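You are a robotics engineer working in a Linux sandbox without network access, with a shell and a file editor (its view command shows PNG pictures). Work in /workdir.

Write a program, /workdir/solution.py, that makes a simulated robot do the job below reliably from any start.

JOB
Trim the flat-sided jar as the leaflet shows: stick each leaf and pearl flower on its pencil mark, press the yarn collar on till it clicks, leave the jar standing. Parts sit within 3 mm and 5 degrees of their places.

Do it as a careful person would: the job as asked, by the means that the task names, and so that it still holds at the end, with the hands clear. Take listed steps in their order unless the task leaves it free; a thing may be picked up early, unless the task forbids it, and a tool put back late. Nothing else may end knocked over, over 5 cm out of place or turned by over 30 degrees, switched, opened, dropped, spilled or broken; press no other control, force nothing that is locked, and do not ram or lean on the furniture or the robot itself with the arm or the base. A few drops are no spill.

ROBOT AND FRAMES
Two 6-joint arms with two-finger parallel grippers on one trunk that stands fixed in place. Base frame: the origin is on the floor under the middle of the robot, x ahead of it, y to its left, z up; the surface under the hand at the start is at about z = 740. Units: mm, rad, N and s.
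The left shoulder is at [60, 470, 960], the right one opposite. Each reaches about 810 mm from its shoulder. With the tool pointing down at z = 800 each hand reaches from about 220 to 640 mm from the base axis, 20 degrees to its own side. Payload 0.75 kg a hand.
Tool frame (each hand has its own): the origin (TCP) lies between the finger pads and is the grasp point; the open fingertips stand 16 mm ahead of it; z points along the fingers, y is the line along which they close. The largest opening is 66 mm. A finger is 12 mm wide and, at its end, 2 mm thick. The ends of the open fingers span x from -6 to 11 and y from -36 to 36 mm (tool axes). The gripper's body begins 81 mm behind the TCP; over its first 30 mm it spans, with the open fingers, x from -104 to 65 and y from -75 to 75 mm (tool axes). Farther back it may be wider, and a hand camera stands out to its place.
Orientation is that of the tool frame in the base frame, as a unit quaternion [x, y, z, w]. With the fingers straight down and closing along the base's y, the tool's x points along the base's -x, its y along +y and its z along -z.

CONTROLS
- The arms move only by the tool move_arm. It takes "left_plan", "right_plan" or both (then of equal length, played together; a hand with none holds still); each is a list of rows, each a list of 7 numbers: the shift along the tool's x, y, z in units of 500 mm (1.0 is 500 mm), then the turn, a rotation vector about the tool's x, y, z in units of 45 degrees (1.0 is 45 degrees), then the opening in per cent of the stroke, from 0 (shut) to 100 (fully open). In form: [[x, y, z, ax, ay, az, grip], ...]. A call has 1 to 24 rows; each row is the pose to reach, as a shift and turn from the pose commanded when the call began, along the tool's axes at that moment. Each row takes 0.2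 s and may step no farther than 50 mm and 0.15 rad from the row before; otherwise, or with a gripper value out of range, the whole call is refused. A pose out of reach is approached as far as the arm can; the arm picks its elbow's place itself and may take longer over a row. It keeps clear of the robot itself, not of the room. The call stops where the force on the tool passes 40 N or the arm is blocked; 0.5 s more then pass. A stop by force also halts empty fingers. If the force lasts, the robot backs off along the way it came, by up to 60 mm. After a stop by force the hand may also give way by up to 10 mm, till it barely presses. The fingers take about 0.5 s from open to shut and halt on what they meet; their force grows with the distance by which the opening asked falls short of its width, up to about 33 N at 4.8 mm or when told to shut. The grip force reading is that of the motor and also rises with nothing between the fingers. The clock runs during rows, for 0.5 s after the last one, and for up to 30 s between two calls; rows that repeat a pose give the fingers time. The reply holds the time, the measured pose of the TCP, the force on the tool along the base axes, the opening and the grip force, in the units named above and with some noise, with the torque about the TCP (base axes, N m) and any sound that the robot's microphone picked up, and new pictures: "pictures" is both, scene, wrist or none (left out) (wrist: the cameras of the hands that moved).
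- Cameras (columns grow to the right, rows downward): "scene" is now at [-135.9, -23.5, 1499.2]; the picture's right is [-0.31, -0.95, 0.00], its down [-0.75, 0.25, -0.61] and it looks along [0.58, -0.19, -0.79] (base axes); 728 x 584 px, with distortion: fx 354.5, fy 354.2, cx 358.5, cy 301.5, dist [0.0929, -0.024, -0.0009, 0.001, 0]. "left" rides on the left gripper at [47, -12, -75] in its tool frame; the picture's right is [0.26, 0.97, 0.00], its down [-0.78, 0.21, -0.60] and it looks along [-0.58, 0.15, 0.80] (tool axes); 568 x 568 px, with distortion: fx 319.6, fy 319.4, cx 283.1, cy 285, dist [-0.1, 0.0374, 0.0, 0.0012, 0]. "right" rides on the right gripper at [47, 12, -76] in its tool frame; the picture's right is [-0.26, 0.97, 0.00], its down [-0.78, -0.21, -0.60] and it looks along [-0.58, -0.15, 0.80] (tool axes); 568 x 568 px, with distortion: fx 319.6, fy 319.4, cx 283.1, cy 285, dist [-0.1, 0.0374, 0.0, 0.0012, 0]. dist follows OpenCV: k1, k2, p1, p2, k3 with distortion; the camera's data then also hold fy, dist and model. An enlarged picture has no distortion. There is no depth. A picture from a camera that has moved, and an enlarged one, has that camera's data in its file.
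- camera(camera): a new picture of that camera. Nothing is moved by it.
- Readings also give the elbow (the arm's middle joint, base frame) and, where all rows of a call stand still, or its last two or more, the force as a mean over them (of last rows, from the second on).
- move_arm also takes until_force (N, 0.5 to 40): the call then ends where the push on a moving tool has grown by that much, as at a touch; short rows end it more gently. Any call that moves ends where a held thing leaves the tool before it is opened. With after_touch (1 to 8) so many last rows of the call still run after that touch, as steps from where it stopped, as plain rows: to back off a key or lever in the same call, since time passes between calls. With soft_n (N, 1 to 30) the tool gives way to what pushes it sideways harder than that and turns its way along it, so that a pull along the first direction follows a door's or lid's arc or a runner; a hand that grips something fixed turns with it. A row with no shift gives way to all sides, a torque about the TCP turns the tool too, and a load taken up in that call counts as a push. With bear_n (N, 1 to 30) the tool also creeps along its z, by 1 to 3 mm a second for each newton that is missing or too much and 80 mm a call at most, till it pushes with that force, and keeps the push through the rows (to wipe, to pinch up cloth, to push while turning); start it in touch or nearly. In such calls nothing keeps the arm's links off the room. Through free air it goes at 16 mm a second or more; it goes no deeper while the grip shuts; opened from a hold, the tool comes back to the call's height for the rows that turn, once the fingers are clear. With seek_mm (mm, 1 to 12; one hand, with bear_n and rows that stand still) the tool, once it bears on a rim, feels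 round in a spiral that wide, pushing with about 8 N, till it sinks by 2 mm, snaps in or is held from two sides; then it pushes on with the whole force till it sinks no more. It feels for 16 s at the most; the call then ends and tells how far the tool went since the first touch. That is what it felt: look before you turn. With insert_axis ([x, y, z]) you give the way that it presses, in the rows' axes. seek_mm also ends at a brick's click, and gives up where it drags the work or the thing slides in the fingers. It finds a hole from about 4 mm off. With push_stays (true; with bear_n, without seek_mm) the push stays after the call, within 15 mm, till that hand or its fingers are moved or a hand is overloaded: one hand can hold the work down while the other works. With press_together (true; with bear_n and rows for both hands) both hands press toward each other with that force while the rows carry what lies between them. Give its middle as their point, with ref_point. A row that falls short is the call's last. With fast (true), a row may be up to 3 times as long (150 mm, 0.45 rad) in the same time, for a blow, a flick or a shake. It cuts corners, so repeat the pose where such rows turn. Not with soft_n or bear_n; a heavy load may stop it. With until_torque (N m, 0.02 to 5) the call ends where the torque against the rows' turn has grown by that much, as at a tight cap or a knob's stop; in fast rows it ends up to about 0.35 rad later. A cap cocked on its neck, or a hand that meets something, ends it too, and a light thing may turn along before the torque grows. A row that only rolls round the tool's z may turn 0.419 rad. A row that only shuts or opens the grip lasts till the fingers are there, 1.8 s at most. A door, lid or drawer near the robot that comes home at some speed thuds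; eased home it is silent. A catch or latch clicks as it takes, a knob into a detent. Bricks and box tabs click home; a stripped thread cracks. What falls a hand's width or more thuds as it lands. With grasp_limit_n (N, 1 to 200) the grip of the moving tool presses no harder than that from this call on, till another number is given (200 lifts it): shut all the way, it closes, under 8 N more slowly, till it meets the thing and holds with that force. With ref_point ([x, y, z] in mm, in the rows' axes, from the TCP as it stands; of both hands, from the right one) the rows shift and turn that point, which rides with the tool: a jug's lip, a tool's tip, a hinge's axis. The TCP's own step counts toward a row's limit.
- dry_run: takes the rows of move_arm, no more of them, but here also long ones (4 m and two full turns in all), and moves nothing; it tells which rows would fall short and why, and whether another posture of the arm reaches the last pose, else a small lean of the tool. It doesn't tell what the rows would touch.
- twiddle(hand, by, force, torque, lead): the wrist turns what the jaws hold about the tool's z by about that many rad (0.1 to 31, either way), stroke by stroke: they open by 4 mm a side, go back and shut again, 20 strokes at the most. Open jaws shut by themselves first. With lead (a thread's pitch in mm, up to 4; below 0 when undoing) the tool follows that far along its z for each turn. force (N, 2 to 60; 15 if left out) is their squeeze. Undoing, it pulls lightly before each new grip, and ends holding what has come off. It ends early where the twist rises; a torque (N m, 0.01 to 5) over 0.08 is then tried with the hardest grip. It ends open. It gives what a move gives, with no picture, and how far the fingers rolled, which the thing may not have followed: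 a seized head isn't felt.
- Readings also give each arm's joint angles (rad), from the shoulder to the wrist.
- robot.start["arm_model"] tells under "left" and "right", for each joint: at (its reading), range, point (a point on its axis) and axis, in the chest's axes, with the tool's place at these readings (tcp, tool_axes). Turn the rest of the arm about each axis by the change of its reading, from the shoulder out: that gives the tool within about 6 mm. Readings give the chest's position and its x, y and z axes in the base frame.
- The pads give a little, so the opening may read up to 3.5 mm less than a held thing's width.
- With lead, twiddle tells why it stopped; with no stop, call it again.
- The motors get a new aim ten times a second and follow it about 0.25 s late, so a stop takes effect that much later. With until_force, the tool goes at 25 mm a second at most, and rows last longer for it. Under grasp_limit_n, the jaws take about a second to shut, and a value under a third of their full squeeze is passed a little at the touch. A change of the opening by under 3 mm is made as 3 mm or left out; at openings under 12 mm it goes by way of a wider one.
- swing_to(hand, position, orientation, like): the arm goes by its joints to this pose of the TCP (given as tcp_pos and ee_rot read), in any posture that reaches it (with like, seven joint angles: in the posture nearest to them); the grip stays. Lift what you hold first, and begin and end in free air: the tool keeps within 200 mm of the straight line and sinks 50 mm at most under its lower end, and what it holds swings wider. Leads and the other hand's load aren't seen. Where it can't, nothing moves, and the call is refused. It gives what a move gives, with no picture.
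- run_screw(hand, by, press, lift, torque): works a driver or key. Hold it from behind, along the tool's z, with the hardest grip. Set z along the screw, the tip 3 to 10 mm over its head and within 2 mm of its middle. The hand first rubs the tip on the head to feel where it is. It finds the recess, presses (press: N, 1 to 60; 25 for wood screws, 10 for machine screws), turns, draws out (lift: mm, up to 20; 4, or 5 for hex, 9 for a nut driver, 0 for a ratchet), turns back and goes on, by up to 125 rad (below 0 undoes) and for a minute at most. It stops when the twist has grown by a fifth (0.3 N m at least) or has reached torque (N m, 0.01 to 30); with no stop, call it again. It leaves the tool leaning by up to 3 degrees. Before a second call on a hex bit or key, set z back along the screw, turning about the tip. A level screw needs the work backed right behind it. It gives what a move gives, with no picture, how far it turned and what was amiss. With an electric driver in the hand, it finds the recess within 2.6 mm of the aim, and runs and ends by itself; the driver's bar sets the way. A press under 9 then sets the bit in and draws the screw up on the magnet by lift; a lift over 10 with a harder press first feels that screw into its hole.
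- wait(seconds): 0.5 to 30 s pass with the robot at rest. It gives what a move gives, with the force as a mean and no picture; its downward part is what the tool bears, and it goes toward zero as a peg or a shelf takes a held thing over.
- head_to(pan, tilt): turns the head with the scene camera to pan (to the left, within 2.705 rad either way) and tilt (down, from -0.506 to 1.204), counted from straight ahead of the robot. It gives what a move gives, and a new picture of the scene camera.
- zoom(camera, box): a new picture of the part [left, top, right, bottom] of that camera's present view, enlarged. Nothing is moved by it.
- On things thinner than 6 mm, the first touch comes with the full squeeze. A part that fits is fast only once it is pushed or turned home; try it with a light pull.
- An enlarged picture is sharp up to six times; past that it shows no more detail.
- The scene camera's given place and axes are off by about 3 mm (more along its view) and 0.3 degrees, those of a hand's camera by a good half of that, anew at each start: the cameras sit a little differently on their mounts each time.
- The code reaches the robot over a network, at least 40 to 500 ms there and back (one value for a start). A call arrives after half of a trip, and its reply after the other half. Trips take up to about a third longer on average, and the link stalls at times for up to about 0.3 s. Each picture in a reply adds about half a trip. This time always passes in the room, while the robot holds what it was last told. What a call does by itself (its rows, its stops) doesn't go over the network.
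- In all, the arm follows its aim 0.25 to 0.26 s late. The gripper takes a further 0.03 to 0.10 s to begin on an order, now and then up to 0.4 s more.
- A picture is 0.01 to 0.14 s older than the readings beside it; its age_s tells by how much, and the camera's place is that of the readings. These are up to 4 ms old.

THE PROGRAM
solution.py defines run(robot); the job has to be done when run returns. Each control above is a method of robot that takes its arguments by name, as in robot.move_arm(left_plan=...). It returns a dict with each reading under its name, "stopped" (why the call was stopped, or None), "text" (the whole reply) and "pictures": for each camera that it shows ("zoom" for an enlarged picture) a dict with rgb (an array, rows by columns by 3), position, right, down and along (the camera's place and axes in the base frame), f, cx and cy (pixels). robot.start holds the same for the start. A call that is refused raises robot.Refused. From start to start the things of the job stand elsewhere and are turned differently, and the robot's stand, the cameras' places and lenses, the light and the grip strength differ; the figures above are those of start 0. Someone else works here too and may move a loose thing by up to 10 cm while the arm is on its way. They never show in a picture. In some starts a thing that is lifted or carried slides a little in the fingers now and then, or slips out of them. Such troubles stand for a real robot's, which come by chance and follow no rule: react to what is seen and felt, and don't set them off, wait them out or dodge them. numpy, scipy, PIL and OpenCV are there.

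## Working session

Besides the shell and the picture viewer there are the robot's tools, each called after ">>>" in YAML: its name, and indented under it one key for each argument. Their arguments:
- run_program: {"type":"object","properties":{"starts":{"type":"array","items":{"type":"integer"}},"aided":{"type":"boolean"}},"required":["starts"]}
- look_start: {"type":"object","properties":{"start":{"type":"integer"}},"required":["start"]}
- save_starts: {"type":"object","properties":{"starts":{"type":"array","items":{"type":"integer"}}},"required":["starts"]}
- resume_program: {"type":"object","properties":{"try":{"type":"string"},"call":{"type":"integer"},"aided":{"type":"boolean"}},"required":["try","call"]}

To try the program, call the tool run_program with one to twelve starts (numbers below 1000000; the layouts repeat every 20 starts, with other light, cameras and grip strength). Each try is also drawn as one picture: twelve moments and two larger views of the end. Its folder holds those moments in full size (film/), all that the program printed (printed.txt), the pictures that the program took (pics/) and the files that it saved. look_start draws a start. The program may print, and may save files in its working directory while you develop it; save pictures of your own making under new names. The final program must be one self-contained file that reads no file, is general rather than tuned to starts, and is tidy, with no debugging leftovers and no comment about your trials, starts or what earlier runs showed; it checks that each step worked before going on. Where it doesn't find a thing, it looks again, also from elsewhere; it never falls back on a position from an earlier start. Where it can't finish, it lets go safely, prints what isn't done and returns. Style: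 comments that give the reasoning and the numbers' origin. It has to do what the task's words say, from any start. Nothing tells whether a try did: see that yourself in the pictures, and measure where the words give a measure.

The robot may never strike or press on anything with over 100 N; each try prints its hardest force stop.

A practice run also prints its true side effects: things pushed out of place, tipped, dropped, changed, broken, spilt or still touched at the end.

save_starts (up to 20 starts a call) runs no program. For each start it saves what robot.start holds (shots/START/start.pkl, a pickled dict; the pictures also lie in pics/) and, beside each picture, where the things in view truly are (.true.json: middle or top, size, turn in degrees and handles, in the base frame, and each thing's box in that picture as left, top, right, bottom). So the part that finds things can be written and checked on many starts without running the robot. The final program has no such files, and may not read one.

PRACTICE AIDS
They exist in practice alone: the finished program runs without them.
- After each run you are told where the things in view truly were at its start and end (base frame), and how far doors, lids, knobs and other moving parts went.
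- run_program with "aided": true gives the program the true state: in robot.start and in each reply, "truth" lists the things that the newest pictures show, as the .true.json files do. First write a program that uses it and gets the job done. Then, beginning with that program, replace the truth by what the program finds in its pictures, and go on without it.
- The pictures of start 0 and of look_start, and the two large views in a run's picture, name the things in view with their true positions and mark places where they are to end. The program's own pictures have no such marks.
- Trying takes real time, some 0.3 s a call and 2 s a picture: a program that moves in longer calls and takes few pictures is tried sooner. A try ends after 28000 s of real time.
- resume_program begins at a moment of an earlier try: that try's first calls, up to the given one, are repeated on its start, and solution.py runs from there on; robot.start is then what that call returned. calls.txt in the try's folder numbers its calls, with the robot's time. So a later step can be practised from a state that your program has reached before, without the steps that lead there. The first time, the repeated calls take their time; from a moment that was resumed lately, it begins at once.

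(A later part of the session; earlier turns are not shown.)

```bash
cd /workdir && cat src/d_arm.py
```

```text
JOINTS = [0, 1, 3, 4, 5, 6]
LAG = np.array([[-4.5, -27, -12, -4, -6, -4], [4.5, -5, 4, 4, 4, 4]]) * 1e-3
RUN_IN = np.array([-12, -10, -15, -15, 10, -15]) * 1e-3
BODY = np.array([(-104, 15, -100), (-104, -15, -100), (0, 75, -60), (0, -75, -60), (65, 0, -85),
                 (45, 0, -200), (-45, 0, -200), (0, 45, -200), (0, -45, -200)])
DRIFT = np.array([-0.9, 0, 0])
GIVE = np.array([0, 1 / 265, 1 / 227, 0, 0, 0])


class Trouble(Exception):
    """A step didn't work out."""


class Rest:
    """A spell in which a thing lies still: the first idea of its middle's pose, and how unsure its x, y, z (mm) and
    heading (rad) are."""

    def __init__(self, prior, spread):
        self.prior, self.spread = prior, np.array(spread, float)


class Thing:
    def __init__(self, shape, T, spread):
        self.shape = shape
        self.put(T, spread)

    def put(self, T, spread):
        self.T, self.rest = T, Rest(T @ shift(*self.shape.middle), spread)

    @property
    def middle(self):
        return apply(self.T, self.shape.middle)


class Arm:
    def __init__(self, robot, name):
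        self.robot, self.name = robot, name
        start = robot.start
        model = start['arm_model'][name]
        chest = np.array([0, 0, start['chest position'][2]])
        self.zero = np.array(model['at'])[JOINTS]
        self.limits = np.array(model['range'])[JOINTS]
        self.axes = np.array(model['axis'])[JOINTS]
        self.axes /= np.linalg.norm(self.axes, axis=1)[:, None]
        self.points = np.array(model['point'])[JOINTS] + chest
        self.home = pose(Rotation.from_matrix(np.array(model['tool_axes']).T).as_matrix(), model['tcp'] + chest)
        self.offsets = np.zeros(6)
        self.bias = np.array([1, -5, -4, 3, -1, 1]) * 1e-3
        self.habit = np.zeros(2)
        self.held, self.heard, self.parked = None, '', False
        self.read(start)
        self.aim, self.in_step = self.q + LAG.mean(0), False
        self.grip = 100.0
        self.lens = Picture(start['pictures'][name])
        self.cast = self.lens.grey_cast()
        self.mount = self.given_mount = inv(self.fk(self.q)[0]) @ self.lens.T
        self.tilt = np.zeros(3)
        self.rests, self.sights, self.covariance = {}, [], None

    def fk(self, q):
        R, t = np.eye(3), np.zeros(3)
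        axes, points = np.empty((6, 3)), np.empty((6, 3))
        for i, (axis, point) in enumerate(zip(self.axes, self.points)):
            axes[i], points[i] = R @ axis, R @ point + t
            R = R @ turn(axis * (q[i] - self.zero[i]))
            t = points[i] - R @ point
        T = pose(R, t) @ self.home
        return T, np.vstack([np.cross(axes, T[:3, 3] - points).T, axes.T])

    def spare(self, q):
        return np.minimum(q - self.limits[:, 0], self.limits[:, 1] - q)

    def ik(self, T, q):
        """Joint readings near q at which the tool truly is at T, or None."""
        q = q + self.offsets
        weight = np.r_[1, 1, 1, 300, 300, 300]
        for _ in range(40):
            now, J = self.fk(q)
            e, J = gap(now, T) * weight, J * weight[:, None]
            if abs(e).max() < 0.01:
                q = q - self.offsets
                return q if self.spare(q).min() > 0.012 else None
            step = np.linalg.solve(J.T @ J + np.eye(6), J.T @ e)
            q = q + step * min(1, 0.4 / max(abs(step).max(), 1e-9))
        return None

    def posture(self, T):
        """The joints for the pose T with the elbow up and the wrist bent down, or None."""
        d = T[:3, 3] - 200 * T[:3, 2] - self.points[1]
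        reach = norm(d)
        if reach > 598:
            return None
        bend = np.arccos(reach / 606)
        mirror = self.axes[0, 2]
        q = np.array([mirror * np.arctan2(d[1], d[0]), 1.385 - bend - np.arcsin(d[2] / reach), 2 * bend + 0.195, 0, 0, 0])
        wrist = Rotation.from_matrix(self.fk(q)[0][:3, :3].T @ T[:3, :3])
        q[3:] = wrist.as_euler('ZYZ') * [mirror, 1, mirror]
        q = self.ik(T, q)
        if q is None or q[4] < 0.3 or (apply(self.fk(q)[0], BODY) < [205, np.inf, 836]).all(1).any():
            return None
        return q

    def agree(self, q, said):
        """The joints near q that put the tool at the pose that was read: it has more digits than they have."""
        T, J = self.fk(q)
        weight = np.r_[10, 10, 10, 1500, 1500, 1500]
        return q + np.linalg.lstsq(np.vstack([J * weight[:, None], 1000 * np.eye(6)]),
                                   np.r_[gap(T, said) * weight, np.zeros(6)], rcond=None)[0]

    def read(self, reply):
        self.reply = reply
        said = pose(Rotation.from_quat(reply[self.name + '_ee_rot']).as_matrix(), reply[self.name + '_tcp_pos'])
        self.q = self.agree(np.array(reply[self.name + '_joint angles'])[JOINTS], said)
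        self.opening = reply[self.name + '_grip_width']
        self.force = np.array(reply[self.name + '_ft_force'])
        self.heard += str(reply.get('heard') or '')

    @property
    def tool(self):
        return self.fk(self.q + self.offsets)[0]

    def camera_at(self, q):
        return self.fk(q + self.offsets)[0] @ self.mount @ pose(turn(self.tilt))

    def look(self, box=None):
        if box is None:
            picture = Picture(self.robot.camera(camera=self.name)['pictures'][self.name], self.cast)
        else:
            picture = Picture(self.robot.zoom(camera=self.name, box=box)['pictures']['zoom'], self.cast)
        self.q = picture.q = self.agree(self.q, picture.T @ inv(self.given_mount))
        picture.T = self.camera_at(self.q)
        picture.clear = between_fingers(picture, self.mount, self.opening)
        return picture

    def look_at(self, points, margin):
        """An enlarged picture that holds the points with so many mm around them."""
        self.lens.T = self.camera_at(self.q)
        return self.look(self.lens.box(points, margin))

    def send(self, aims, **options):
        """Moves through joint aims. Rows count from the last command, so that is what is kept track of."""
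        path = [self.aim]
        for aim in aims:
            step = gap(self.fk(path[-1])[0], self.fk(aim)[0])
            n = int(max(norm(step[:3]) / 45, norm(step[3:]) / 0.135)) + 1
            path += list(np.linspace(path[-1], aim, n + 1)[1:])
        for first in range(1, len(path), 24):
            back, rows = inv(self.fk(self.aim)[0]), []
            for self.aim in path[first:first + 24]:
                step = back @ self.fk(self.aim)[0]
                rows.append([*map(float, np.r_[step[:3, 3] / 500, rotvec(step[:3, :3]) / (np.pi / 4)]), self.grip])
            self.read(self.robot.move_arm(**{self.name + '_plan': rows}, **options))
            if self.reply['stopped'] or 'out of reach' in self.reply['text']:
                self.aim, self.in_step = self.q + LAG.mean(0), False
                raise Trouble(f"the {self.name} arm fell short: {self.reply['stopped'] or 'out of reach'}")

    def solve(self, poses, q):
        qs = [q]
        for T in poses:
            q = self.ik(T, q)
            if q is None:
                return None
            qs.append(q)
        return np.array(qs)

    def postures(self, poses):
        """The joints for these poses, or None unless the tool can go through them without the wrist unwinding."""
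        qs = []
        for T in poses:
            q = self.posture(T)
            if q is None or (self.spare(q) < [0.045, 0.045, 0.045, 0.2, 0.045, 0.2]).any() or (qs and abs(q - qs[-1]).max() > 1.3):
                return None
            qs.append(q)
        return np.array(qs)

    def bearing(self, q, force):
        """How far the aims must lie beyond q for the tool to push down with this force (below 0: to bear a load)."""
        return -force * self.fk(q)[1][2] / 1000 * GIVE

    def follow(self, qs, load=0.0):
        if qs is None:
            raise Trouble(f"the way leads out of the {self.name} arm's reach")
        lag, aims = np.clip(self.aim - self.q, *LAG), []
        for step, q in zip(np.diff(qs, axis=0), qs[1:]):
            lag = np.where(step > 4e-4, LAG[1], np.where(step < -4e-4, LAG[0], lag))
            aims.append(q + lag + self.bearing(q, -load))
        self.send(aims)

    def move(self, T, step=20, load=0.0):
        """In a straight line to T."""
        start = self.tool
        d = gap(start, T)
        n = int(max(norm(d[:3]) / step, norm(d[3:]) / 0.09)) + 1
        self.follow(self.solve([between(start, T, (i + 1) / n) for i in range(n)], self.q), load)

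    def travel(self, T, over):
        """Through free air to T: up to the height `over`, across and down. The wrist turns by its joints."""
        goal = self.posture(T)
        if goal is None:
            raise Trouble(f"a pose is out of the {self.name} arm's reach")
        a, b = self.tool[:3, 3], T[:3, 3]
        if norm(a[:2] - b[:2]) < 25 and norm(gap(self.tool, T)[3:]) < 0.6:
            over = 0
        corners = np.array([[*a, 0], [*a[:2], max(a[2], over), 0], [*b[:2], max(b[2], over), 1], [*b, 1]])
        qs = [self.q]
        for first, last in zip(corners, corners[1:]):
            n = int(np.ceil(max(norm((last - first)[:3]) / 35, (last - first)[3] * abs(goal - self.q).max() / 0.1)))
            for point in np.linspace(first, last, n + 1)[1:]:
                seed = self.q + (goal - self.q) * point[3]
                q = self.ik(pose(self.fk(seed + self.offsets)[0][:3, :3], point[:3]), seed)
                qs.append(seed if q is None else q)
        self.parked = False
        self.follow(np.array(qs))
        if not self.in_step:
            self.swing(T)

    def settle(self, T):
        """Moves to T in a straight line, then aims off by what the joints miss it by; tells how far off it ends."""
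        self.move(raised(T, 2.5), step=12)
        goal = self.ik(T, self.q)
        for attempt in range(5):
            miss = norm(gap(T, self.tool)[:3])
            dbg('  settle', gap(T, self.tool)[:3], self.force)
            if goal is None or miss < 2.2 + 0.4 * attempt or norm(self.force) > 14:
                break
            self.send([self.aim + goal - self.q] * 2)
        return norm(gap(T, self.tool)[:3])

    def approach(self, T, within=1.0):
        """Comes down on T so that every joint arrives from the same side, again while the readings miss it.
        Gives the pose that the tool has come to, and whether it rests on something short of T."""
        q = self.ik(shift(*-DRIFT) @ T, self.q)
        if q is None:
            raise Trouble(f"a pose is out of the {self.name} arm's reach")
        J = self.fk(q + self.offsets)[1]
        up = np.linalg.solve(J, [0, 0, 7, 0, 0, 0])
        for attempt in range(4):
            aim = q + self.bias
            before = aim + 2 * up + RUN_IN - 0.7 * (LAG[1] - LAG[0]) * (RUN_IN < 0)
            lift = [self.aim + 2 * up] if self.tool[2, 3] < T[2, 3] + 8 else [(self.aim + before) / 2]
            self.send(lift + [before, before, aim + 2 * up + RUN_IN / 2, aim + 2 * up, aim + up, aim + up / 3, aim])
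            reached = shift(*DRIFT) @ self.tool
            miss = gap(T, reached)
            dbg('   approach', miss[:3], np.degrees(miss[3:]), np.round(self.bias * 1e3, 1), self.force)
            blocked = miss[2] > 1.8 and self.force[2] > 6
            if not blocked:
                self.bias -= 0.4 * np.linalg.solve(J, np.clip(miss, -2.5, 2.5) * [1, 1, 1, 0, 0, 1])
            if max(norm(miss[:2]), abs(miss[2])) < within * (1 + 0.2 * attempt) or (blocked and attempt):
                break
        return reached, blocked

    def push(self, force, ramp=8):
        """Presses straight down from where the tool rests, harder over so many rows, holds that for a second and
        eases off again. Tells how hard it pressed, and where the tool was then."""
        aim, more = self.aim.copy(), self.bearing(self.q, force)
        self.send([aim + more * min(row / ramp, 1) for row in range(1, ramp + 4)])
        pressed, T = self.force[2], self.tool
        self.send([aim + more / 2, aim])
        return pressed, T

    def swing(self, T):
        q = self.posture(T)
        T = self.fk(q)[0]
        self.read(self.robot.swing_to(hand=self.name, position=T[:3, 3].tolist(),
                                      orientation=Rotation.from_matrix(T[:3, :3]).as_quat().tolist(),
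                                      like=np.insert(q, 2, 0).tolist()))
        self.aim, self.in_step = q, True

    def jaws(self, opening, force=200):
        self.grip = float(np.clip(opening / 0.655, 0, 100))
        self.send([self.aim] * 2, grasp_limit_n=force)

    def outward(self, point):
        """The direction from the shoulder to the point, in degrees."""
        return np.degrees(np.arctan2(*(point - self.points[1])[1::-1]))

    def view(self, point, distance, lean, side=0, roll=0):
        """The tool's pose from which the camera sees the point just over the fingertips."""
        R = rot_z(self.outward(point) + side) @ rot_y(-lean) @ rot_z(roll) @ DOWN
        return pose(R, point - R @ [47 - 0.25 * distance, 0, distance - 75])

    def park(self):
        if not self.parked:
            self.travel(pose(DOWN, [300, np.sign(self.points[1, 1]) * 470, 1000]), 930)
            self.parked = True

    def find_mount(self):
        views = []
        for opening in (20, 66):
            self.jaws(opening)
            views.append((self.look([134, 70, 434, 370]), self.opening))
        mount, share = fit_mount(views, self.given_mount)
        dbg('mount', (inv(self.given_mount) @ mount)[:3, 3], share)
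        if share > 0.6:
            self.mount = mount
        return share > 0.6

    def landmark(self, rest):
        x = self.rests[rest]
        return pose(turn([0, 0, x[3]]) @ rest.prior[:3, :3], rest.prior[:3, 3] + x[:3])

    def sensitivity(self, rest, q, point):
        """How a sight of a landmark at this point changes with all the unknowns, and the covariance of the play."""
        tool, J = self.fk(q + self.offsets)
        camera = self.camera_at(q)
        H = np.zeros((6, 9 + 4 * len(self.rests)))
        H[:, :6] = np.vstack([J[:3] - skew(point - tool[:3, 3]) @ J[3:], J[3:]])
        H[:, 6:9] = np.vstack([-skew(point - camera[:3, 3]) @ camera[:3, :3], camera[:3, :3]])
        H[[0, 1, 2, 5], 9 + 4 * list(self.rests).index(rest) + np.arange(4)] = -1
        return H, H[:, :6] @ H[:, :6].T * 1e-6 + np.diag([0.04] * 3 + [1e-6] * 3)

    def calibrate(self):
        spread = np.concatenate([[0.03] * 6, [0.006] * 3, *[rest.spread for rest in self.rests]])
        for first in (True, False, False):
            x = np.concatenate([self.offsets, self.tilt, *self.rests.values()])
            rows, misses = [np.diag(1 / spread)], [x / spread]
            for rest, q, relative, covariance in self.sights:
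                seen = self.camera_at(q) @ relative
                H, play = self.sensitivity(rest, q, seen[:3, 3])
                whiten = np.linalg.inv(np.linalg.cholesky(covariance + play))
                miss = whiten @ gap(self.landmark(rest), seen)
                trust = 1 if first else 1 / np.sqrt(1 + miss @ miss / 30)
                rows.append(trust * whiten @ H)
                misses.append(trust * miss)
            A = np.vstack(rows)
            self.covariance = np.linalg.inv(A.T @ A)
            x = x - self.covariance @ A.T @ np.concatenate(misses)
            self.offsets, self.tilt = x[:6], x[6:9]
            self.rests = dict(zip(self.rests, x[9:].reshape(-1, 4)))

    def expect(self, thing, q):
        """The pose of the thing's middle as it should be met in the posture q, and the covariance of that."""
        if thing.rest not in self.rests:
            self.rests[thing.rest] = np.zeros(4)
            self.calibrate()
        middle = self.landmark(thing.rest)
        H, play = self.sensitivity(thing.rest, q, middle[:3, 3])
        return middle, H @ self.covariance @ H.T + play

    def doubt(self, thing, T):
        """By about how many mm the tool would miss the thing when sent to T."""
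        q = self.posture(T)
        return np.sqrt(np.trace(self.expect(thing, self.q if q is None else q)[1][:3, :3]))

    def see(self, thing, picture=None, others=()):
        """Looks for the thing near where it should be; if it is there, its pose and the calibration are brought up
        to date."""
        shape, centre = thing.shape, shift(*thing.shape.middle)
        middle, doubt = self.expect(thing, self.q)
        spread = np.sqrt(np.diag(doubt))
        expected, reach = middle @ inv(centre), min(3 * norm(spread[:3]) + 6, 50)
        picture = picture or self.look_at(apply(expected, shape.cloud), 0.6 * reach)
        fit = recognise(picture, shape, expected, spread, reach, others)
        if fit is None:
            dbg('  see', shape.kind, 'NOT FOUND', self.robot.n, expected[:3, 3], spread[:3])
            return None
        miss = gap(middle, fit.T @ centre)
        surprise = miss @ np.linalg.solve(doubt + fit.covariance, miss)
        dbg('  see', shape.kind, self.robot.n, 'miss', miss * [1, 1, 1, 57, 57, 57], 'sd', spread[:3], f'chi {surprise:.0f} share {fit.share:.2f} face {fit.face:.2f} swell {fit.swell:.2f} pearls {fit.pearls:.2f}')
        if norm(miss[3:5]) > 0.07 + 4 * norm(spread[3:5]):
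            return None
        if surprise > 35:
            moved = shift(*miss[:2], 0) @ about(expected, middle[:3, 3], turn([0, 0, miss[5]]))
            thing.put(moved, (15, 15, thing.rest.spread[2], 0.3))
            self.expect(thing, self.q)
        self.sights.append((thing.rest, picture.q, inv(picture.T) @ fit.T @ centre, fit.covariance))
        self.locate(thing)
        picture.T = self.camera_at(picture.q)
        return fit

    def locate(self, thing):
        """Brings the calibration up to date, and the thing's pose. The newest sight, which must be of this thing,
        also tells of the play that the arm has in its present posture."""
        self.calibrate()
        _, q, relative, covariance = self.sights[-1]
        middle = self.landmark(thing.rest)
        play = self.sensitivity(thing.rest, q, middle[:3, 3])[1]
        local = play @ np.linalg.solve(play + covariance, gap(middle, self.camera_at(q) @ relative))
        thing.T = pose(turn([0, 0, local[5]]) @ middle[:3, :3], middle[:3, 3] + local[:3]) @ shift(*-thing.shape.middle)
```

```bash
cd /workdir && cat src/e_plan.py src/f_scene.py
```

```text
TIP = np.array([3.5, 0, 16])
PAD = np.array([2.7, 0, 6])
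HAND = np.array([(x, y, z) for xs, w, z in (((-104, 65), 75, -81), ((-6, 11), 36, 16)) for x in xs for y in (-w, w)])
GRIPPER = np.array([(x, side * w, z) for side in (-1, -0.5, 0, 0.5, 1) for x, w, z in (
    (-106, 24, -104), (-78, 24, -95), (-50, 24, -86), (-22, 77, -77), (22, 77, -77), (45, 27, -76), (67, 27, -76))])


def fingers(opening):
    """Points on the fingers, which are wedges with a tip of 10.4 by 2.2 mm."""
    return np.array([(x, side * (opening / 2 + thick), 16 - t) for t in (*range(0, 21, 3), 25, 35, 50) for side in (-1, 1)
                     for x in (-1.7 - 0.36 * t, 3.5, 8.7 + 0.2 * t) for thick in (0, 2.2 + 0.44 * t)])


def on_pads(T, point):
    """How far a point between the jaws is inside the outline of the pads."""
    x, _, z = apply(inv(T), point)
    return min(16 - z, x + 1.7 + 0.36 * (16 - z), 8.7 + 0.2 * (16 - z) - x)


def width(shape, held):
    """The width between the jaws of a thing that has this pose in the tool's frame."""
    return shape.neck if isinstance(shape, Jar) else np.ptp(apply(held, shape.cloud)[:, 1])


def neck_grip(lean, around=0):
    """The tool in the jar's frame: `lean` degrees off the jar's axis, `around` degrees from the marked side."""
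    R = rot_y(around) @ rot_x(lean - 90) @ np.array([[0, -1.0, 0], [-1, 0, 0], [0, 0, -1]])
    a = np.radians(lean)
    return pose(R, np.array([0, 115.5 + 6 * np.sin(a) + 10 * np.cos(a), -25]) - R @ PAD)


def top_grip(height, turned=0, lean=0):
    """The tool in a part's frame: from above, with the fingertips' lower corner at this height. The more the tool
    leans, the less of the pads is beside a flat part, so the nearer that corner comes to its middle."""
    R, corner = rot_z(turned) @ rot_y(lean) @ DOWN, np.clip(lean / 35, -1, 1)
    return pose(R, [0, 0, height + 5.2 * (1 - abs(corner)) * abs(R[2, 0])] - R @ (TIP - [5.2 * corner, 0, 0]))


def raised(T, height):
    return shift(0, 0, height) @ T


def backed(T):
    """The tool drawn back along its fingers till they are clear of the jar's neck."""
    return T @ shift(0, 0, -45)


def hovering(T, shape=None):
    """The tool so far above and behind its place that the camera sees that place past the fingertips, or past
    the collar in them."""
    return raised(T, 50) @ shift(-25, 0, 0) if shape is COLLAR else raised(T, 14) @ shift(-10, 0, -28)


def flipped(J):
    return J @ shift(0, 0, -50) @ pose(rot_y(180))


def is_upright(J):
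    return J[2, 1] > 0.9


def upper_side(J):
    """By how many degrees a lying jar's upper side is round from the marked one."""
    return np.degrees(np.arctan2(J[2, 0], J[2, 2]))


def rising(J, n=15):
    """Poses that tip a lying jar up over the edge of its foot."""
    edge = np.r_[apply(J, [0, 0, -25])[:2], TABLE]
    axis = np.cross(J[:3, 1], [0, 0, 1])
    return [about(J, edge, turn(axis * f * np.pi / 2)) for f in np.linspace(0, 1, n + 1)]


def on_its_back(J):
    return J @ shift(0, 0, -50) @ pose(rot_x(-90)) @ shift(0, 0, 50)


def gliding(J, to, angle, n=None):
    """Poses that take a standing jar's axis to a place while it turns by an angle."""
    neck = apply(J, NECK)
    way = np.r_[to[:2] - neck[:2], 0]
    n = n or int(max(norm(way) / 15, abs(angle) / 6)) + 1
    return [shift(*way * f) @ about(J, neck, rot_z(angle * f)) for f in np.linspace(0, 1, n + 1)]


def outline(left, right, low, high):
    """Points round a rectangle."""
    return along(np.array([(left, low, 0), (right, low, 0), (right, high, 0), (left, high, 0)], float), 44, 0, 0)[:, :3]


FOOT = outline(-38, 38, -50, 0)[:, [0, 2, 1]]
BED = outline(-40, 40, -50, 135)


class Table:
    """What is known to be table, and what stands and lies on it."""

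    def __init__(self):
        self.boards = self.leaflet = self.rim = self.jar = None
        self.things, self.posts, self.hints, self.disproved, self.failed_grips = [], [], [], [], []

    def lay_out(self, picture, boards, leaflet):
        self.boards, self.leaflet, self.things = boards, leaflet, []
        corners = np.vstack([apply(B, BOARD.cloud) for B in boards])
        xs, ys = corners[:, 0].min() - 4 - np.arange(0, 200, 4), np.linspace(*[B[1, 3] for B in boards], 40)
        grid = np.stack(np.meshgrid(xs, ys, [TABLE]), -1)[:, :, 0]
        light = sample(picture.tints(corners[0], 1), picture.project(grid))[..., 2]
        edge = np.median(abs(light[:, 3:] - light[:, :-3]), 0) > 0.1
        if edge.any():
            corners = np.vstack([corners, grid[[0, -1], edge.argmax()]])
        self.rim = ConvexHull(corners[:, :2]).equations

    def others(self, but=None):
        """The shapes and poses of the stuck parts and of the loose things."""
        return ([(PARTS[k], self.jar.T @ T) for k, T in self.jar.shape.stuck.items()]
                + [(thing.shape, thing.T) for thing in self.things if thing is not but])

    def ruled_out(self, place):
        return any(norm((place - other)[:2]) < 10 for other in self.disproved)

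    def within(self, points):
        return -(points[..., :2] @ self.rim[:, :2].T + self.rim[:, 2]).max(-1)

    def off_boards(self, points):
        """The distance to the nearest board, below 0 over one."""
        points = np.concatenate([points[..., :2], 0 * points[..., :1]], -1)
        return np.min([(abs(apply(inv(B), points)[..., :2]) - [100, 120]).max(-1) for B in self.boards], 0)

    def off_leaflet(self, points):
        """The distance to the space behind the leaflet's face, which leans back by 143 mm over its 265."""
        x, y, z = np.moveaxis(apply(inv(self.leaflet), points), -1, 0)
        return np.max([0.47 * z - 0.88 * x, abs(y) - 210, z - 265], 0)

    def off_things(self, points):
        return np.min([np.linalg.norm(points[..., :2] - thing.T[:2, 3], axis=-1) - thing.shape.radius
                       for thing in self.things] + [np.full(points.shape[:-1], 999.0)], 0)

    def room(self, points):
        return np.minimum(self.off_boards(points), self.off_things(points))

    def off_bodies(self, points, but):
        """The distance to the jar, the posts and the other parts. A part may lie on the jar, so that counts 4 mm lower."""
        bodies = [(self.jar.shape, raised(self.jar.T, -4)), (JAR_NECK, self.jar.T), *self.others(but)]
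        return np.min([shape.distance(T, points) for shape, T in bodies + self.posts], 0)

    def off_walls(self, points):
        return np.maximum(self.off_boards(points) - 1, points[..., 2] - TABLE - 18)

    def above_ground(self, points):
        return np.minimum(points[..., 2] - TABLE, self.off_walls(points))

    def clears(self, T, part, places=np.zeros(3)):
        """Whether the gripper's body is free of everything with the tool at T, shifted by each of `places`."""
        body = apply(T, GRIPPER) + places[..., None, :]
        return ((np.minimum(self.above_ground(body), self.off_bodies(body, part)).min(-1) > 0)
                & (self.off_leaflet(apply(T, HAND) + places[..., None, :]).min(-1) > 12))

    def finger_room(self, T, part, opening):
        """The room round the open fingers at T, up to the 4 mm that are enough; 6 mm less where such a grip has failed."""
        points = apply(T, fingers(opening))
        failed = sum(norm(apply(T, TIP) - apply(F, TIP)) < 10 and abs(T[:3, 1] @ F[:3, 1]) > 0.9 and T[:3, 2] @ F[:3, 2] > 0.98
                     for F in self.failed_grips)
        ground = self.above_ground(points + [0, 0, 4]) if points[:, 2].min() > TABLE + 16 else self.off_walls(points)
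        return min(ground.min(), self.off_bodies(points, part).min(), 4) - 6 * failed

    def places(self, step):
        """A grid over the table."""
        grid = np.stack(np.meshgrid(np.arange(200, 750, step), np.arange(-650, 650, step), [0.0]), -1).reshape(-1, 3)
        return grid[self.within(grid) > 0]


def tipping(arm, J, leans=(70, 80, 60)):
    """The grip and the joints' way for tipping up a jar that lies at J, with the run-in at both ends; or None."""
    for lean, aside in [(lean, aside) for lean in leans for aside in (0, -12, 12, -22, 22, -33, 33)]:
        grip = neck_grip(lean, upper_side(J) + aside)
        path = [T @ grip for T in rising(J, 3)]
        if arm.postures([backed(path[0]), *path, backed(path[-1])]) is not None:
            return grip
    return None


def beyond_reach(arms, J, places=np.zeros(3)):
    """By how much the farthest mark of a lying jar, shifted by each of `places`, is too far for its arm."""
    marks = apply(J, [mark[:3, 3] for mark in MARKS]) + places[..., None, :]
    shoulders = np.array([arms[part is FLOWER].points[1] for part in PARTS])
    return np.linalg.norm((marks - shoulders)[..., :2], axis=-1).max(-1) - 592


def choose_bed(table, arms):
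    """Where to lay the jar down: with the most to spare to the boards, the table's rim and the arms' reach."""
    places, options = table.places(6), []
    for yaw in range(10, 71, 5):
        J = lying(0, 0, yaw)
        spots = places[beyond_reach(arms, J, places) < 0]
        bed = spots[:, None] + apply(J, BED)
        spare = np.min([table.room(bed).min(1), table.within(bed[:, BED[:, 1] < 100]).min(1),
                        -beyond_reach(arms, J, spots),
                        605 - np.linalg.norm((spots + apply(J, NECK) - arms[1].points[1])[:, :2], axis=1)], 0)
        options += [(min(s, 25) - 0.03 * x - 0.05 * abs(yaw - 40), x, y, yaw) for s, (x, y, _) in zip(spare, spots) if s > 2]
    for _, x, y, yaw in sorted(options, reverse=True):
        if all(tipping(arms[1], lying(x + d, y + d, yaw), [70]) is not None for d in (-10, 0, 8)):
            return lying(x, y, yaw)
    raise Trouble('there is no room to lay the jar down')


def choose_meeting(table, arms, J):
    """Where to stand the jar for the collar: both arms must reach it from straight above."""
    places = table.places(6)
    reach = np.max([np.linalg.norm((places - arm.points[1])[:, :2], axis=1) for arm in arms], 0)
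    foot = places[:, None] + apply(J, FOOT) - apply(J, NECK)
    spare = np.min([table.room(foot).min(1), table.within(foot).min(1), 580 - reach], 0)
    if spare.max() < 2:
        raise Trouble('there is no room to stand the jar where both arms reach it')
    return places[spare.argmax()]


def carrying(arm, J, to, angle):
    """The grip on a standing jar and the way round in which the arm can carry and turn it; or None."""
    for lean in (0, 15, 30, 45) if is_upright(J) else (80, 70, 60):
        options = []
        for way in (angle, angle - np.copysign(360, angle))[:1 + (abs(angle) > 90)]:
            for around in range(0, 360, 20) if is_upright(J) else upper_side(J) + np.arange(-30, 31, 15):
                grip = neck_grip(lean, around)
                path = [T @ grip for T in gliding(J, to, way, int(abs(way) / 45) + 2)]
                qs = arm.postures([backed(path[0]), *path, backed(path[-1])])
                if qs is not None:
                    options.append((abs(qs[:, 5]).max() + abs(qs[:, 3]).max() + abs(way) / 100, around, way))
        if options:
            _, around, way = min(options)
            return neck_grip(lean, around), way
    return None


def close_views(arm, table, part):
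    """Poses for looking at a part: first straight down, where nothing hides it, then along free lines of sight that
    differ by 40 degrees or as much as the arm can manage."""
    views = []
    for lean, side in [(lean, side) for lean in (-14, -2, 12, 26, 42) for side in range(-150, 151, 30)]:
        V = arm.view(part.middle, 180 + 2 * max(lean - 20, 0), lean, side)
        if arm.postures([V]) is not None and table.clears(V, part) and table.finger_room(V, part, 66) > 3:
            way = (V @ arm.mount)[:3, 3] - part.middle
            ray = part.middle + np.outer([12, 18, 26, 40, 70], way / norm(way))
            free = min(table.above_ground(ray).min(), table.off_bodies(ray, part).min(), 7)
            views.append((V, way / norm(way), 4 * free - 0.02 * abs(side)))
    chosen = []
    while views and len(chosen) < 6:
        angles = [np.degrees(np.arccos(max(way @ other for _, other, _ in chosen))) if chosen else -np.degrees(np.arccos(way[2]))
                  for _, way, _ in views]
        chosen.append(views.pop(np.argmax(np.minimum(angles, 40) + [merit for _, _, merit in views])))
        views = [view for view in views if view[1] @ chosen[-1][1] < 0.97]
    return [V for V, _, _ in chosen]


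def choose_grip(arm, table, part, here, there, opening):
    """How to take a part that lies flat at `here` and to put it down at `there`: the room round the fingers, the
    part's frame (of those that look alike) and the grip in that frame; or None."""
    shape, options = part.shape, []
    height, turns = (-3, range(0, 360, 30)) if shape is COLLAR else (0.5, (0, 180))
    for lean in (0, 15, -15, 30, -30):
        for turned in turns:
            grip = top_grip(height, turned, lean)
            end = arm.postures([there @ grip, hovering(there @ grip, shape)])
            if end is None or table.off_leaflet(apply(there @ grip, HAND)).min() < 12:
                continue
            for P in [here @ pose(rot_z(a)) for a in range(0, 360, shape.period)]:
                first = arm.postures([P @ grip, hovering(P @ grip)])
                if first is not None and table.clears(P @ grip, part):
                    room = table.finger_room(P @ grip, part, min(opening, 66))
                    spare = min(table.off_leaflet(apply(T @ grip, HAND)).min() for T in (P, there))
                    options.append((0.6 * abs(lean) - 5 * room + abs(first[0, 5]) + abs(end[0, 5]) + 40 / spare, room, P, grip))
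        if any(room > 3 for _, room, _, _ in options):
            break
    return min(options, key=lambda option: option[0])[1:] if options else None


def choose_spot(arm, owner, table, part, held, lean):
    """The tool's pose for putting a held part down with this lean, on a free spot near the arm that is to use it."""
    places = table.places(12)
    off = table.off_boards(places)
    places[:, 2] = TABLE + 18 * (off < 0)
    spare = np.min([abs(off), table.within(places), table.off_bodies(places + [0, 0, 6], part)], 0)
    far = [np.linalg.norm((places - point)[:, :2], axis=1) for point in (owner.points[1], arm.points[1], part.middle)]
    cost = np.maximum(far[0], 440) + 0.3 * far[2] - 5 * places[:, 2]
    free = np.flatnonzero((spare > part.shape.radius + 18) & (far[1] < 660))
    places, options = places[free[np.argsort(cost[free])]][:400], []
    for turned in range(0, 360, 20):
        T = top_grip(0, turned, lean)
        T = shift(*-apply(T @ held, part.shape.middle)[:2], -min(apply(T @ held, part.shape.cloud)[:, 2].min(), 0)) @ T
        for rank in np.flatnonzero(table.clears(T, part, places))[:200:4]:
            qs = arm.postures([shift(*places[rank]) @ T, hovering(shift(*places[rank]) @ T)])
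            if qs is not None:
                options.append((rank / 20 + abs(qs[0, [3, 5]]).sum(), shift(*places[rank]) @ T))
                break
    return min(options, key=lambda option: option[0])[1] if options else None


def closing_ways(part):
    """The level lines along which the jaws can close on a part: the grip's heading, and the sine of the angle by
    which that line misses a width of the part. A leaf is taken by its sides or tips, a round thing across."""
    x, y, z = part.T[:3, :3].T
    if part.shape is LEAF:
        return [(np.degrees(np.arctan2(axis[1], axis[0])) + side, abs(axis[2]) + penalty)
                for axis, penalty in ((y, 0), (x, 0.15)) for side in (90, -90)]
    return [(turned, abs(rot_z(turned)[:, 1] @ z)) for turned in np.degrees(np.arctan2(z[1], z[0])) + np.arange(0, 360, 15)]


def choose_regrip(arm, owner, table, part):
    """How to take a part that lies badly and to put it down as nearly face up as can be: the tool's two poses and the
    opening, or None. The tool rolls it about the line between the pads by leaning one way first and the other way
    after. Let go within 65 degrees of face up, it falls flat."""
    middle, face = part.middle, part.T[:3, 2]
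    floor = apply(part.T, part.shape.cloud)[:, 2].min()
    options = []
    for turned, skewed in closing_ways(part):
        forward = rot_z(turned)[:, 0]
        tilt = np.degrees(np.arctan2(face @ forward, face[2]))
        for lean in (0, 15, -15, 30, -30, 38, -38, 45, -45, 51, -51) if skewed < 0.65 else ():
            centred = shift(*middle[:2], 0) @ top_grip(max(floor + 0.5, middle[2] - 3), turned, lean)
            if not table.clears(centred, part) or arm.postures([centred, hovering(centred)]) is None:
                continue
            opening = min(width(part.shape, inv(centred) @ part.T) + (15 if part.shape is COLLAR else 8), 66)
            for aside in (0, -2.5, 2.5, -4.5, 4.5, -6.5, 6.5):
                T = shift(*aside * forward) @ centred
                if aside and on_pads(T, middle) < 1.2:
                    continue
                cost = 30 * skewed + 0.12 * abs(lean) + abs(aside) - 6 * table.finger_room(T, part, opening)
                for last in (0, 15, -15, 30, -30, 45, -45, 52, -54, -60, -66, -72):
                    left = abs(wrap(tilt + last - lean))
                    options.append((cost + 0.08 * abs(last) + 0.25 * left + min(max(left - 60, 0), 20), T, opening, last))
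    refused = set()
    for _, T, opening, last in sorted(options, key=lambda option: option[0]):
        if last not in refused:
            spot = choose_spot(arm, owner, table, part, inv(T) @ part.T, last)
            if spot is not None:
                return T, spot, opening
            refused.add(last)
    return None




def choose_nudge(arm, table, part):
    """A stroke of the shut fingertips, 30 mm long, that pushes a cornered part toward open ground: the tool's poses at
    its two ends, or None."""
    cloud = apply(part.T, part.shape.cloud)
    floor, options = cloud[:, 2].min(), []
    for way in range(0, 360, 20) if floor < TABLE + 45 else ():
        forward, across, _ = rot_z(way).T
        ahead = part.middle + 20 * forward
        free = min(abs(table.off_boards(ahead)), table.off_bodies(ahead, part), table.within(ahead), 20)
        for share, turned in product((0, -0.6, 0.6), range(0, 360, 90)):
            start = (((cloud - part.middle) @ forward).min() - 9) * forward + share * ((cloud - part.middle) @ across).max() * across
            stroke = [shift(*(part.middle + start + gone * forward)[:2], 0) @ top_grip(floor + 1.5, way + turned) for gone in (0, 10, 20, 30)]
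            room = min(table.finger_room(T, part, 0) for T in stroke)
            if room > 1:
                options.append((abs(share) - room - 0.3 * free, stroke[0], stroke[-1]))
    for _, start, end in sorted(options, key=lambda option: option[0]):
        if table.clears(start, part) and table.clears(end, part) and arm.postures([hovering(start), start, end]) is not None:
            return start, end
    return None
class Scene:
    """The head's camera, which finds things to about 8 mm while both arms are parked."""

    def __init__(self, robot, pan):
        self.robot = robot
        self.whole = Picture(robot.head_to(pan=pan, tilt=0.95)['pictures']['scene'])
        self.whole.cast = self.whole.grey_cast()

    def look_at(self, points, margin):
        reply = self.robot.zoom(camera='scene', box=self.whole.box(points, margin))
        return Picture(reply['pictures']['zoom'], self.whole.cast)

    def find_boards(self):
        guesses = [pose(rot_z(angle), (0, 0, TABLE)) for angle in range(0, 180, 8)]
        fits = [Fit([self.whole], BOARD, T, [20, 20, 2, 0.003, 0.003, 0.2])
                for _, T in scan(self.whole, BOARD, guesses, (450, 0), (170, 525), 350)[:4]]
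        boards = [fit.T for fit in fits if fit.share > 0.65][:2]
        if len(boards) < 2:
            raise Trouble('the two boards are not to be seen')
        return sorted(boards, key=lambda B: -B[1, 3])

    def find_leaflet(self):
        guesses = [pose(rot_z(angle), (0, 0, TABLE)) for angle in range(-28, 29, 4)]
        for _, T in scan(self.whole, LEAFLET, guesses, (720, 0), (150, 350), 100)[:3]:
            fit = Fit([self.whole], LEAFLET, T, [20, 20, 2, 0.003, 0.02, 0.2], (5, 3, 2, 1.5, 1))
            if fit.share > 0.6:
                return fit.T
        raise Trouble('the leaflet is not to be seen')

    def find_jar(self, shape, last):
        """The jar's pose, standing or lying, and whether it is known which of its wide sides has the marks."""
        on_side = pose(rot_y(90), (25, 0, -12))
        kinds = [[standing(0, 0, yaw) for yaw in range(0, 180, 15)],
                 [lying(0, 0, yaw) for yaw in range(0, 360, 12)],
                 [lying(0, 0, yaw) @ on_side for yaw in range(0, 360, 12)]]
        if last is not None and not is_upright(last):
            kinds[:2] = kinds[1::-1]
        spread = [20, 20, 3, 0.005, 0.005, 0.2]
        for guesses in kinds:
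            for _, T in scan(self.whole, shape, guesses, (450, 0), (190, 330), 110)[:3]:
                rough = Fit([self.whole], shape, T, spread, (5, 3, 2, 2))
                if rough.share < 0.55:
                    continue
                picture = self.look_at(apply(rough.T, shape.cloud), 25)
                fits = [Fit([picture], shape, J, spread) for J in (rough.T, flipped(rough.T))]
                dbg('  jar?', rough.T[:3, 3], [(round(f.share, 2), round(f.face, 2), f.face_shown) for f in fits])
                fits.sort(key=lambda fit: (fit.good, fit.face_shown, -fit.T[1, 2]))
                if fits[1].good:
                    found = fits[1].T
                    level = min((J for T in guesses for J in (T, flipped(T))), key=lambda J: norm(gap(J, found)[3:]))
                    J = pose(turn([0, 0, gap(level, found)[5]]) @ level[:3, :3], [*found[:2, 3], level[2, 3]])
                    return J, fits[0].face_shown or fits[1].face_shown
        raise Trouble('the jar is not to be seen')

    def find_loose(self, table, wanted):
        """Looks on the boards first, then round them, till as many loose things as are wanted are on the table: first
        for those that lie as they were laid out, then for fallen ones."""
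        steps = [(0, 0), (80, 100), (80, -100), (-80, 100), (-80, -100)]
        middles, pictures = [B[:2, 3] + step for step in steps for B in table.boards], {}
        for fallen in (False, True):
            for i, middle in enumerate(middles):
                if len(table.things) < sum(wanted.values()):
                    pictures[i] = pictures.get(i) or self.look_at([*middle, TABLE + 25], 160)
                    find_loose(pictures[i], middle, 180, table, wanted, fallen, sure=0.87)


def resting(T, shape, eye, table):
    """Moves a pose along the line of sight to what the thing can lie on: with the doubt about its height."""
    middle, lowest = apply(T, shape.middle), apply(T, shape.cloud)[:, 2].min()

    def at(height):
        return shift(*(middle - eye) * (height - lowest) / (middle[2] - eye[2])) @ T

    on_jar = apply(at(TABLE + 50), shape.middle)
    u, v, _ = apply(inv(table.jar.T), on_jar)
    if table.jar.T[2, 2] > 0.9 and abs(u) < 32 and 2 < v < 107 and not table.ruled_out(on_jar):
        return at(TABLE + 50), 2
    if table.off_boards(apply(at(TABLE + 18), shape.middle)) < 0:
        return at(TABLE + (18 if shape is COLLAR else 26)), 6
    return at(TABLE), 2


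def stands_out(picture, T):
    """Whether the middle of a flower is lighter than what is round it, by 15 per cent: it is white on both sides."""
    middle = apply(T, FLOWER.middle)
    inner, outer = (np.median(sample(picture.tints(middle, 0.5), picture.project(middle + ring(r, 0))[None])[..., 2]) for r in (2, 13))
    return inner - outer > 0.14


def find_loose(picture, middle, half, table, wanted, fallen, sure):
    """Adds what a picture shows in a square round `middle` to the table's things, up to the numbers wanted."""
    jar = table.jar
    laid_out = {COLLAR: [np.eye(3)] + [rot_z(a) @ rot_y(40) for a in range(0, 360, 30)],
                LEAF: [rot_z(a) for a in range(0, 180, 12)], FLOWER: [np.eye(3)]}
    picture.hide(apply(table.leaflet, LEAFLET.cloud))
    if jar.T[2, 2] < 0.9:
        picture.hide(apply(jar.T, jar.shape.cloud))
    for shape, least in ((COLLAR, 0.25), (LEAF, 0.4), (FLOWER, 0.22)):
        missing = wanted.get(shape, 0) - sum(thing.shape is shape for thing in table.things)
        if not missing:
            continue
        for other, T in table.others():
            picture.hide(apply(T, other.cloud * 1.15))
        guesses = [shape.posed(R, (0, 0, TABLE + 25)) for R in (attitudes(shape, 20) if fallen else laid_out[shape])]
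        slack = 0.2 if fallen or shape is COLLAR else 0.003
        for score, T in scan(picture, shape, guesses, middle, (half, half), 120)[:30]:
            if score < least or not missing:
                break
            fit = Fit([picture], shape, T, [3, 3, 2, slack, slack, 0.2])
            T, height = resting(fit.T, shape, picture.T[:3, 3], table)
            place = apply(T, shape.middle)
            right = (fit.share > 0.65 and (shape is not FLOWER or stands_out(picture, fit.T)) if fallen
                     else fit.good and fit.pearls > 0.035)
            dbg('  loose?', fallen, shape.kind, place, f'{score:.2f} {fit.share:.2f} {fit.pearls:.2f}') if right else 0
            if (not right or table.within(place) < -130 or table.off_leaflet(place) < 5 or table.ruled_out(place)
                    or any(norm((place - apply(U, other.middle))[:2]) < 10 for other, U in table.others())):
                continue
            if fallen and fit.share < sure:
                table.hints.append(place)
            else:
                table.things.append(Thing(shape, T, (6, 6, height, 1.0 if shape is FLOWER else 0.1)))
                missing -= 1
```

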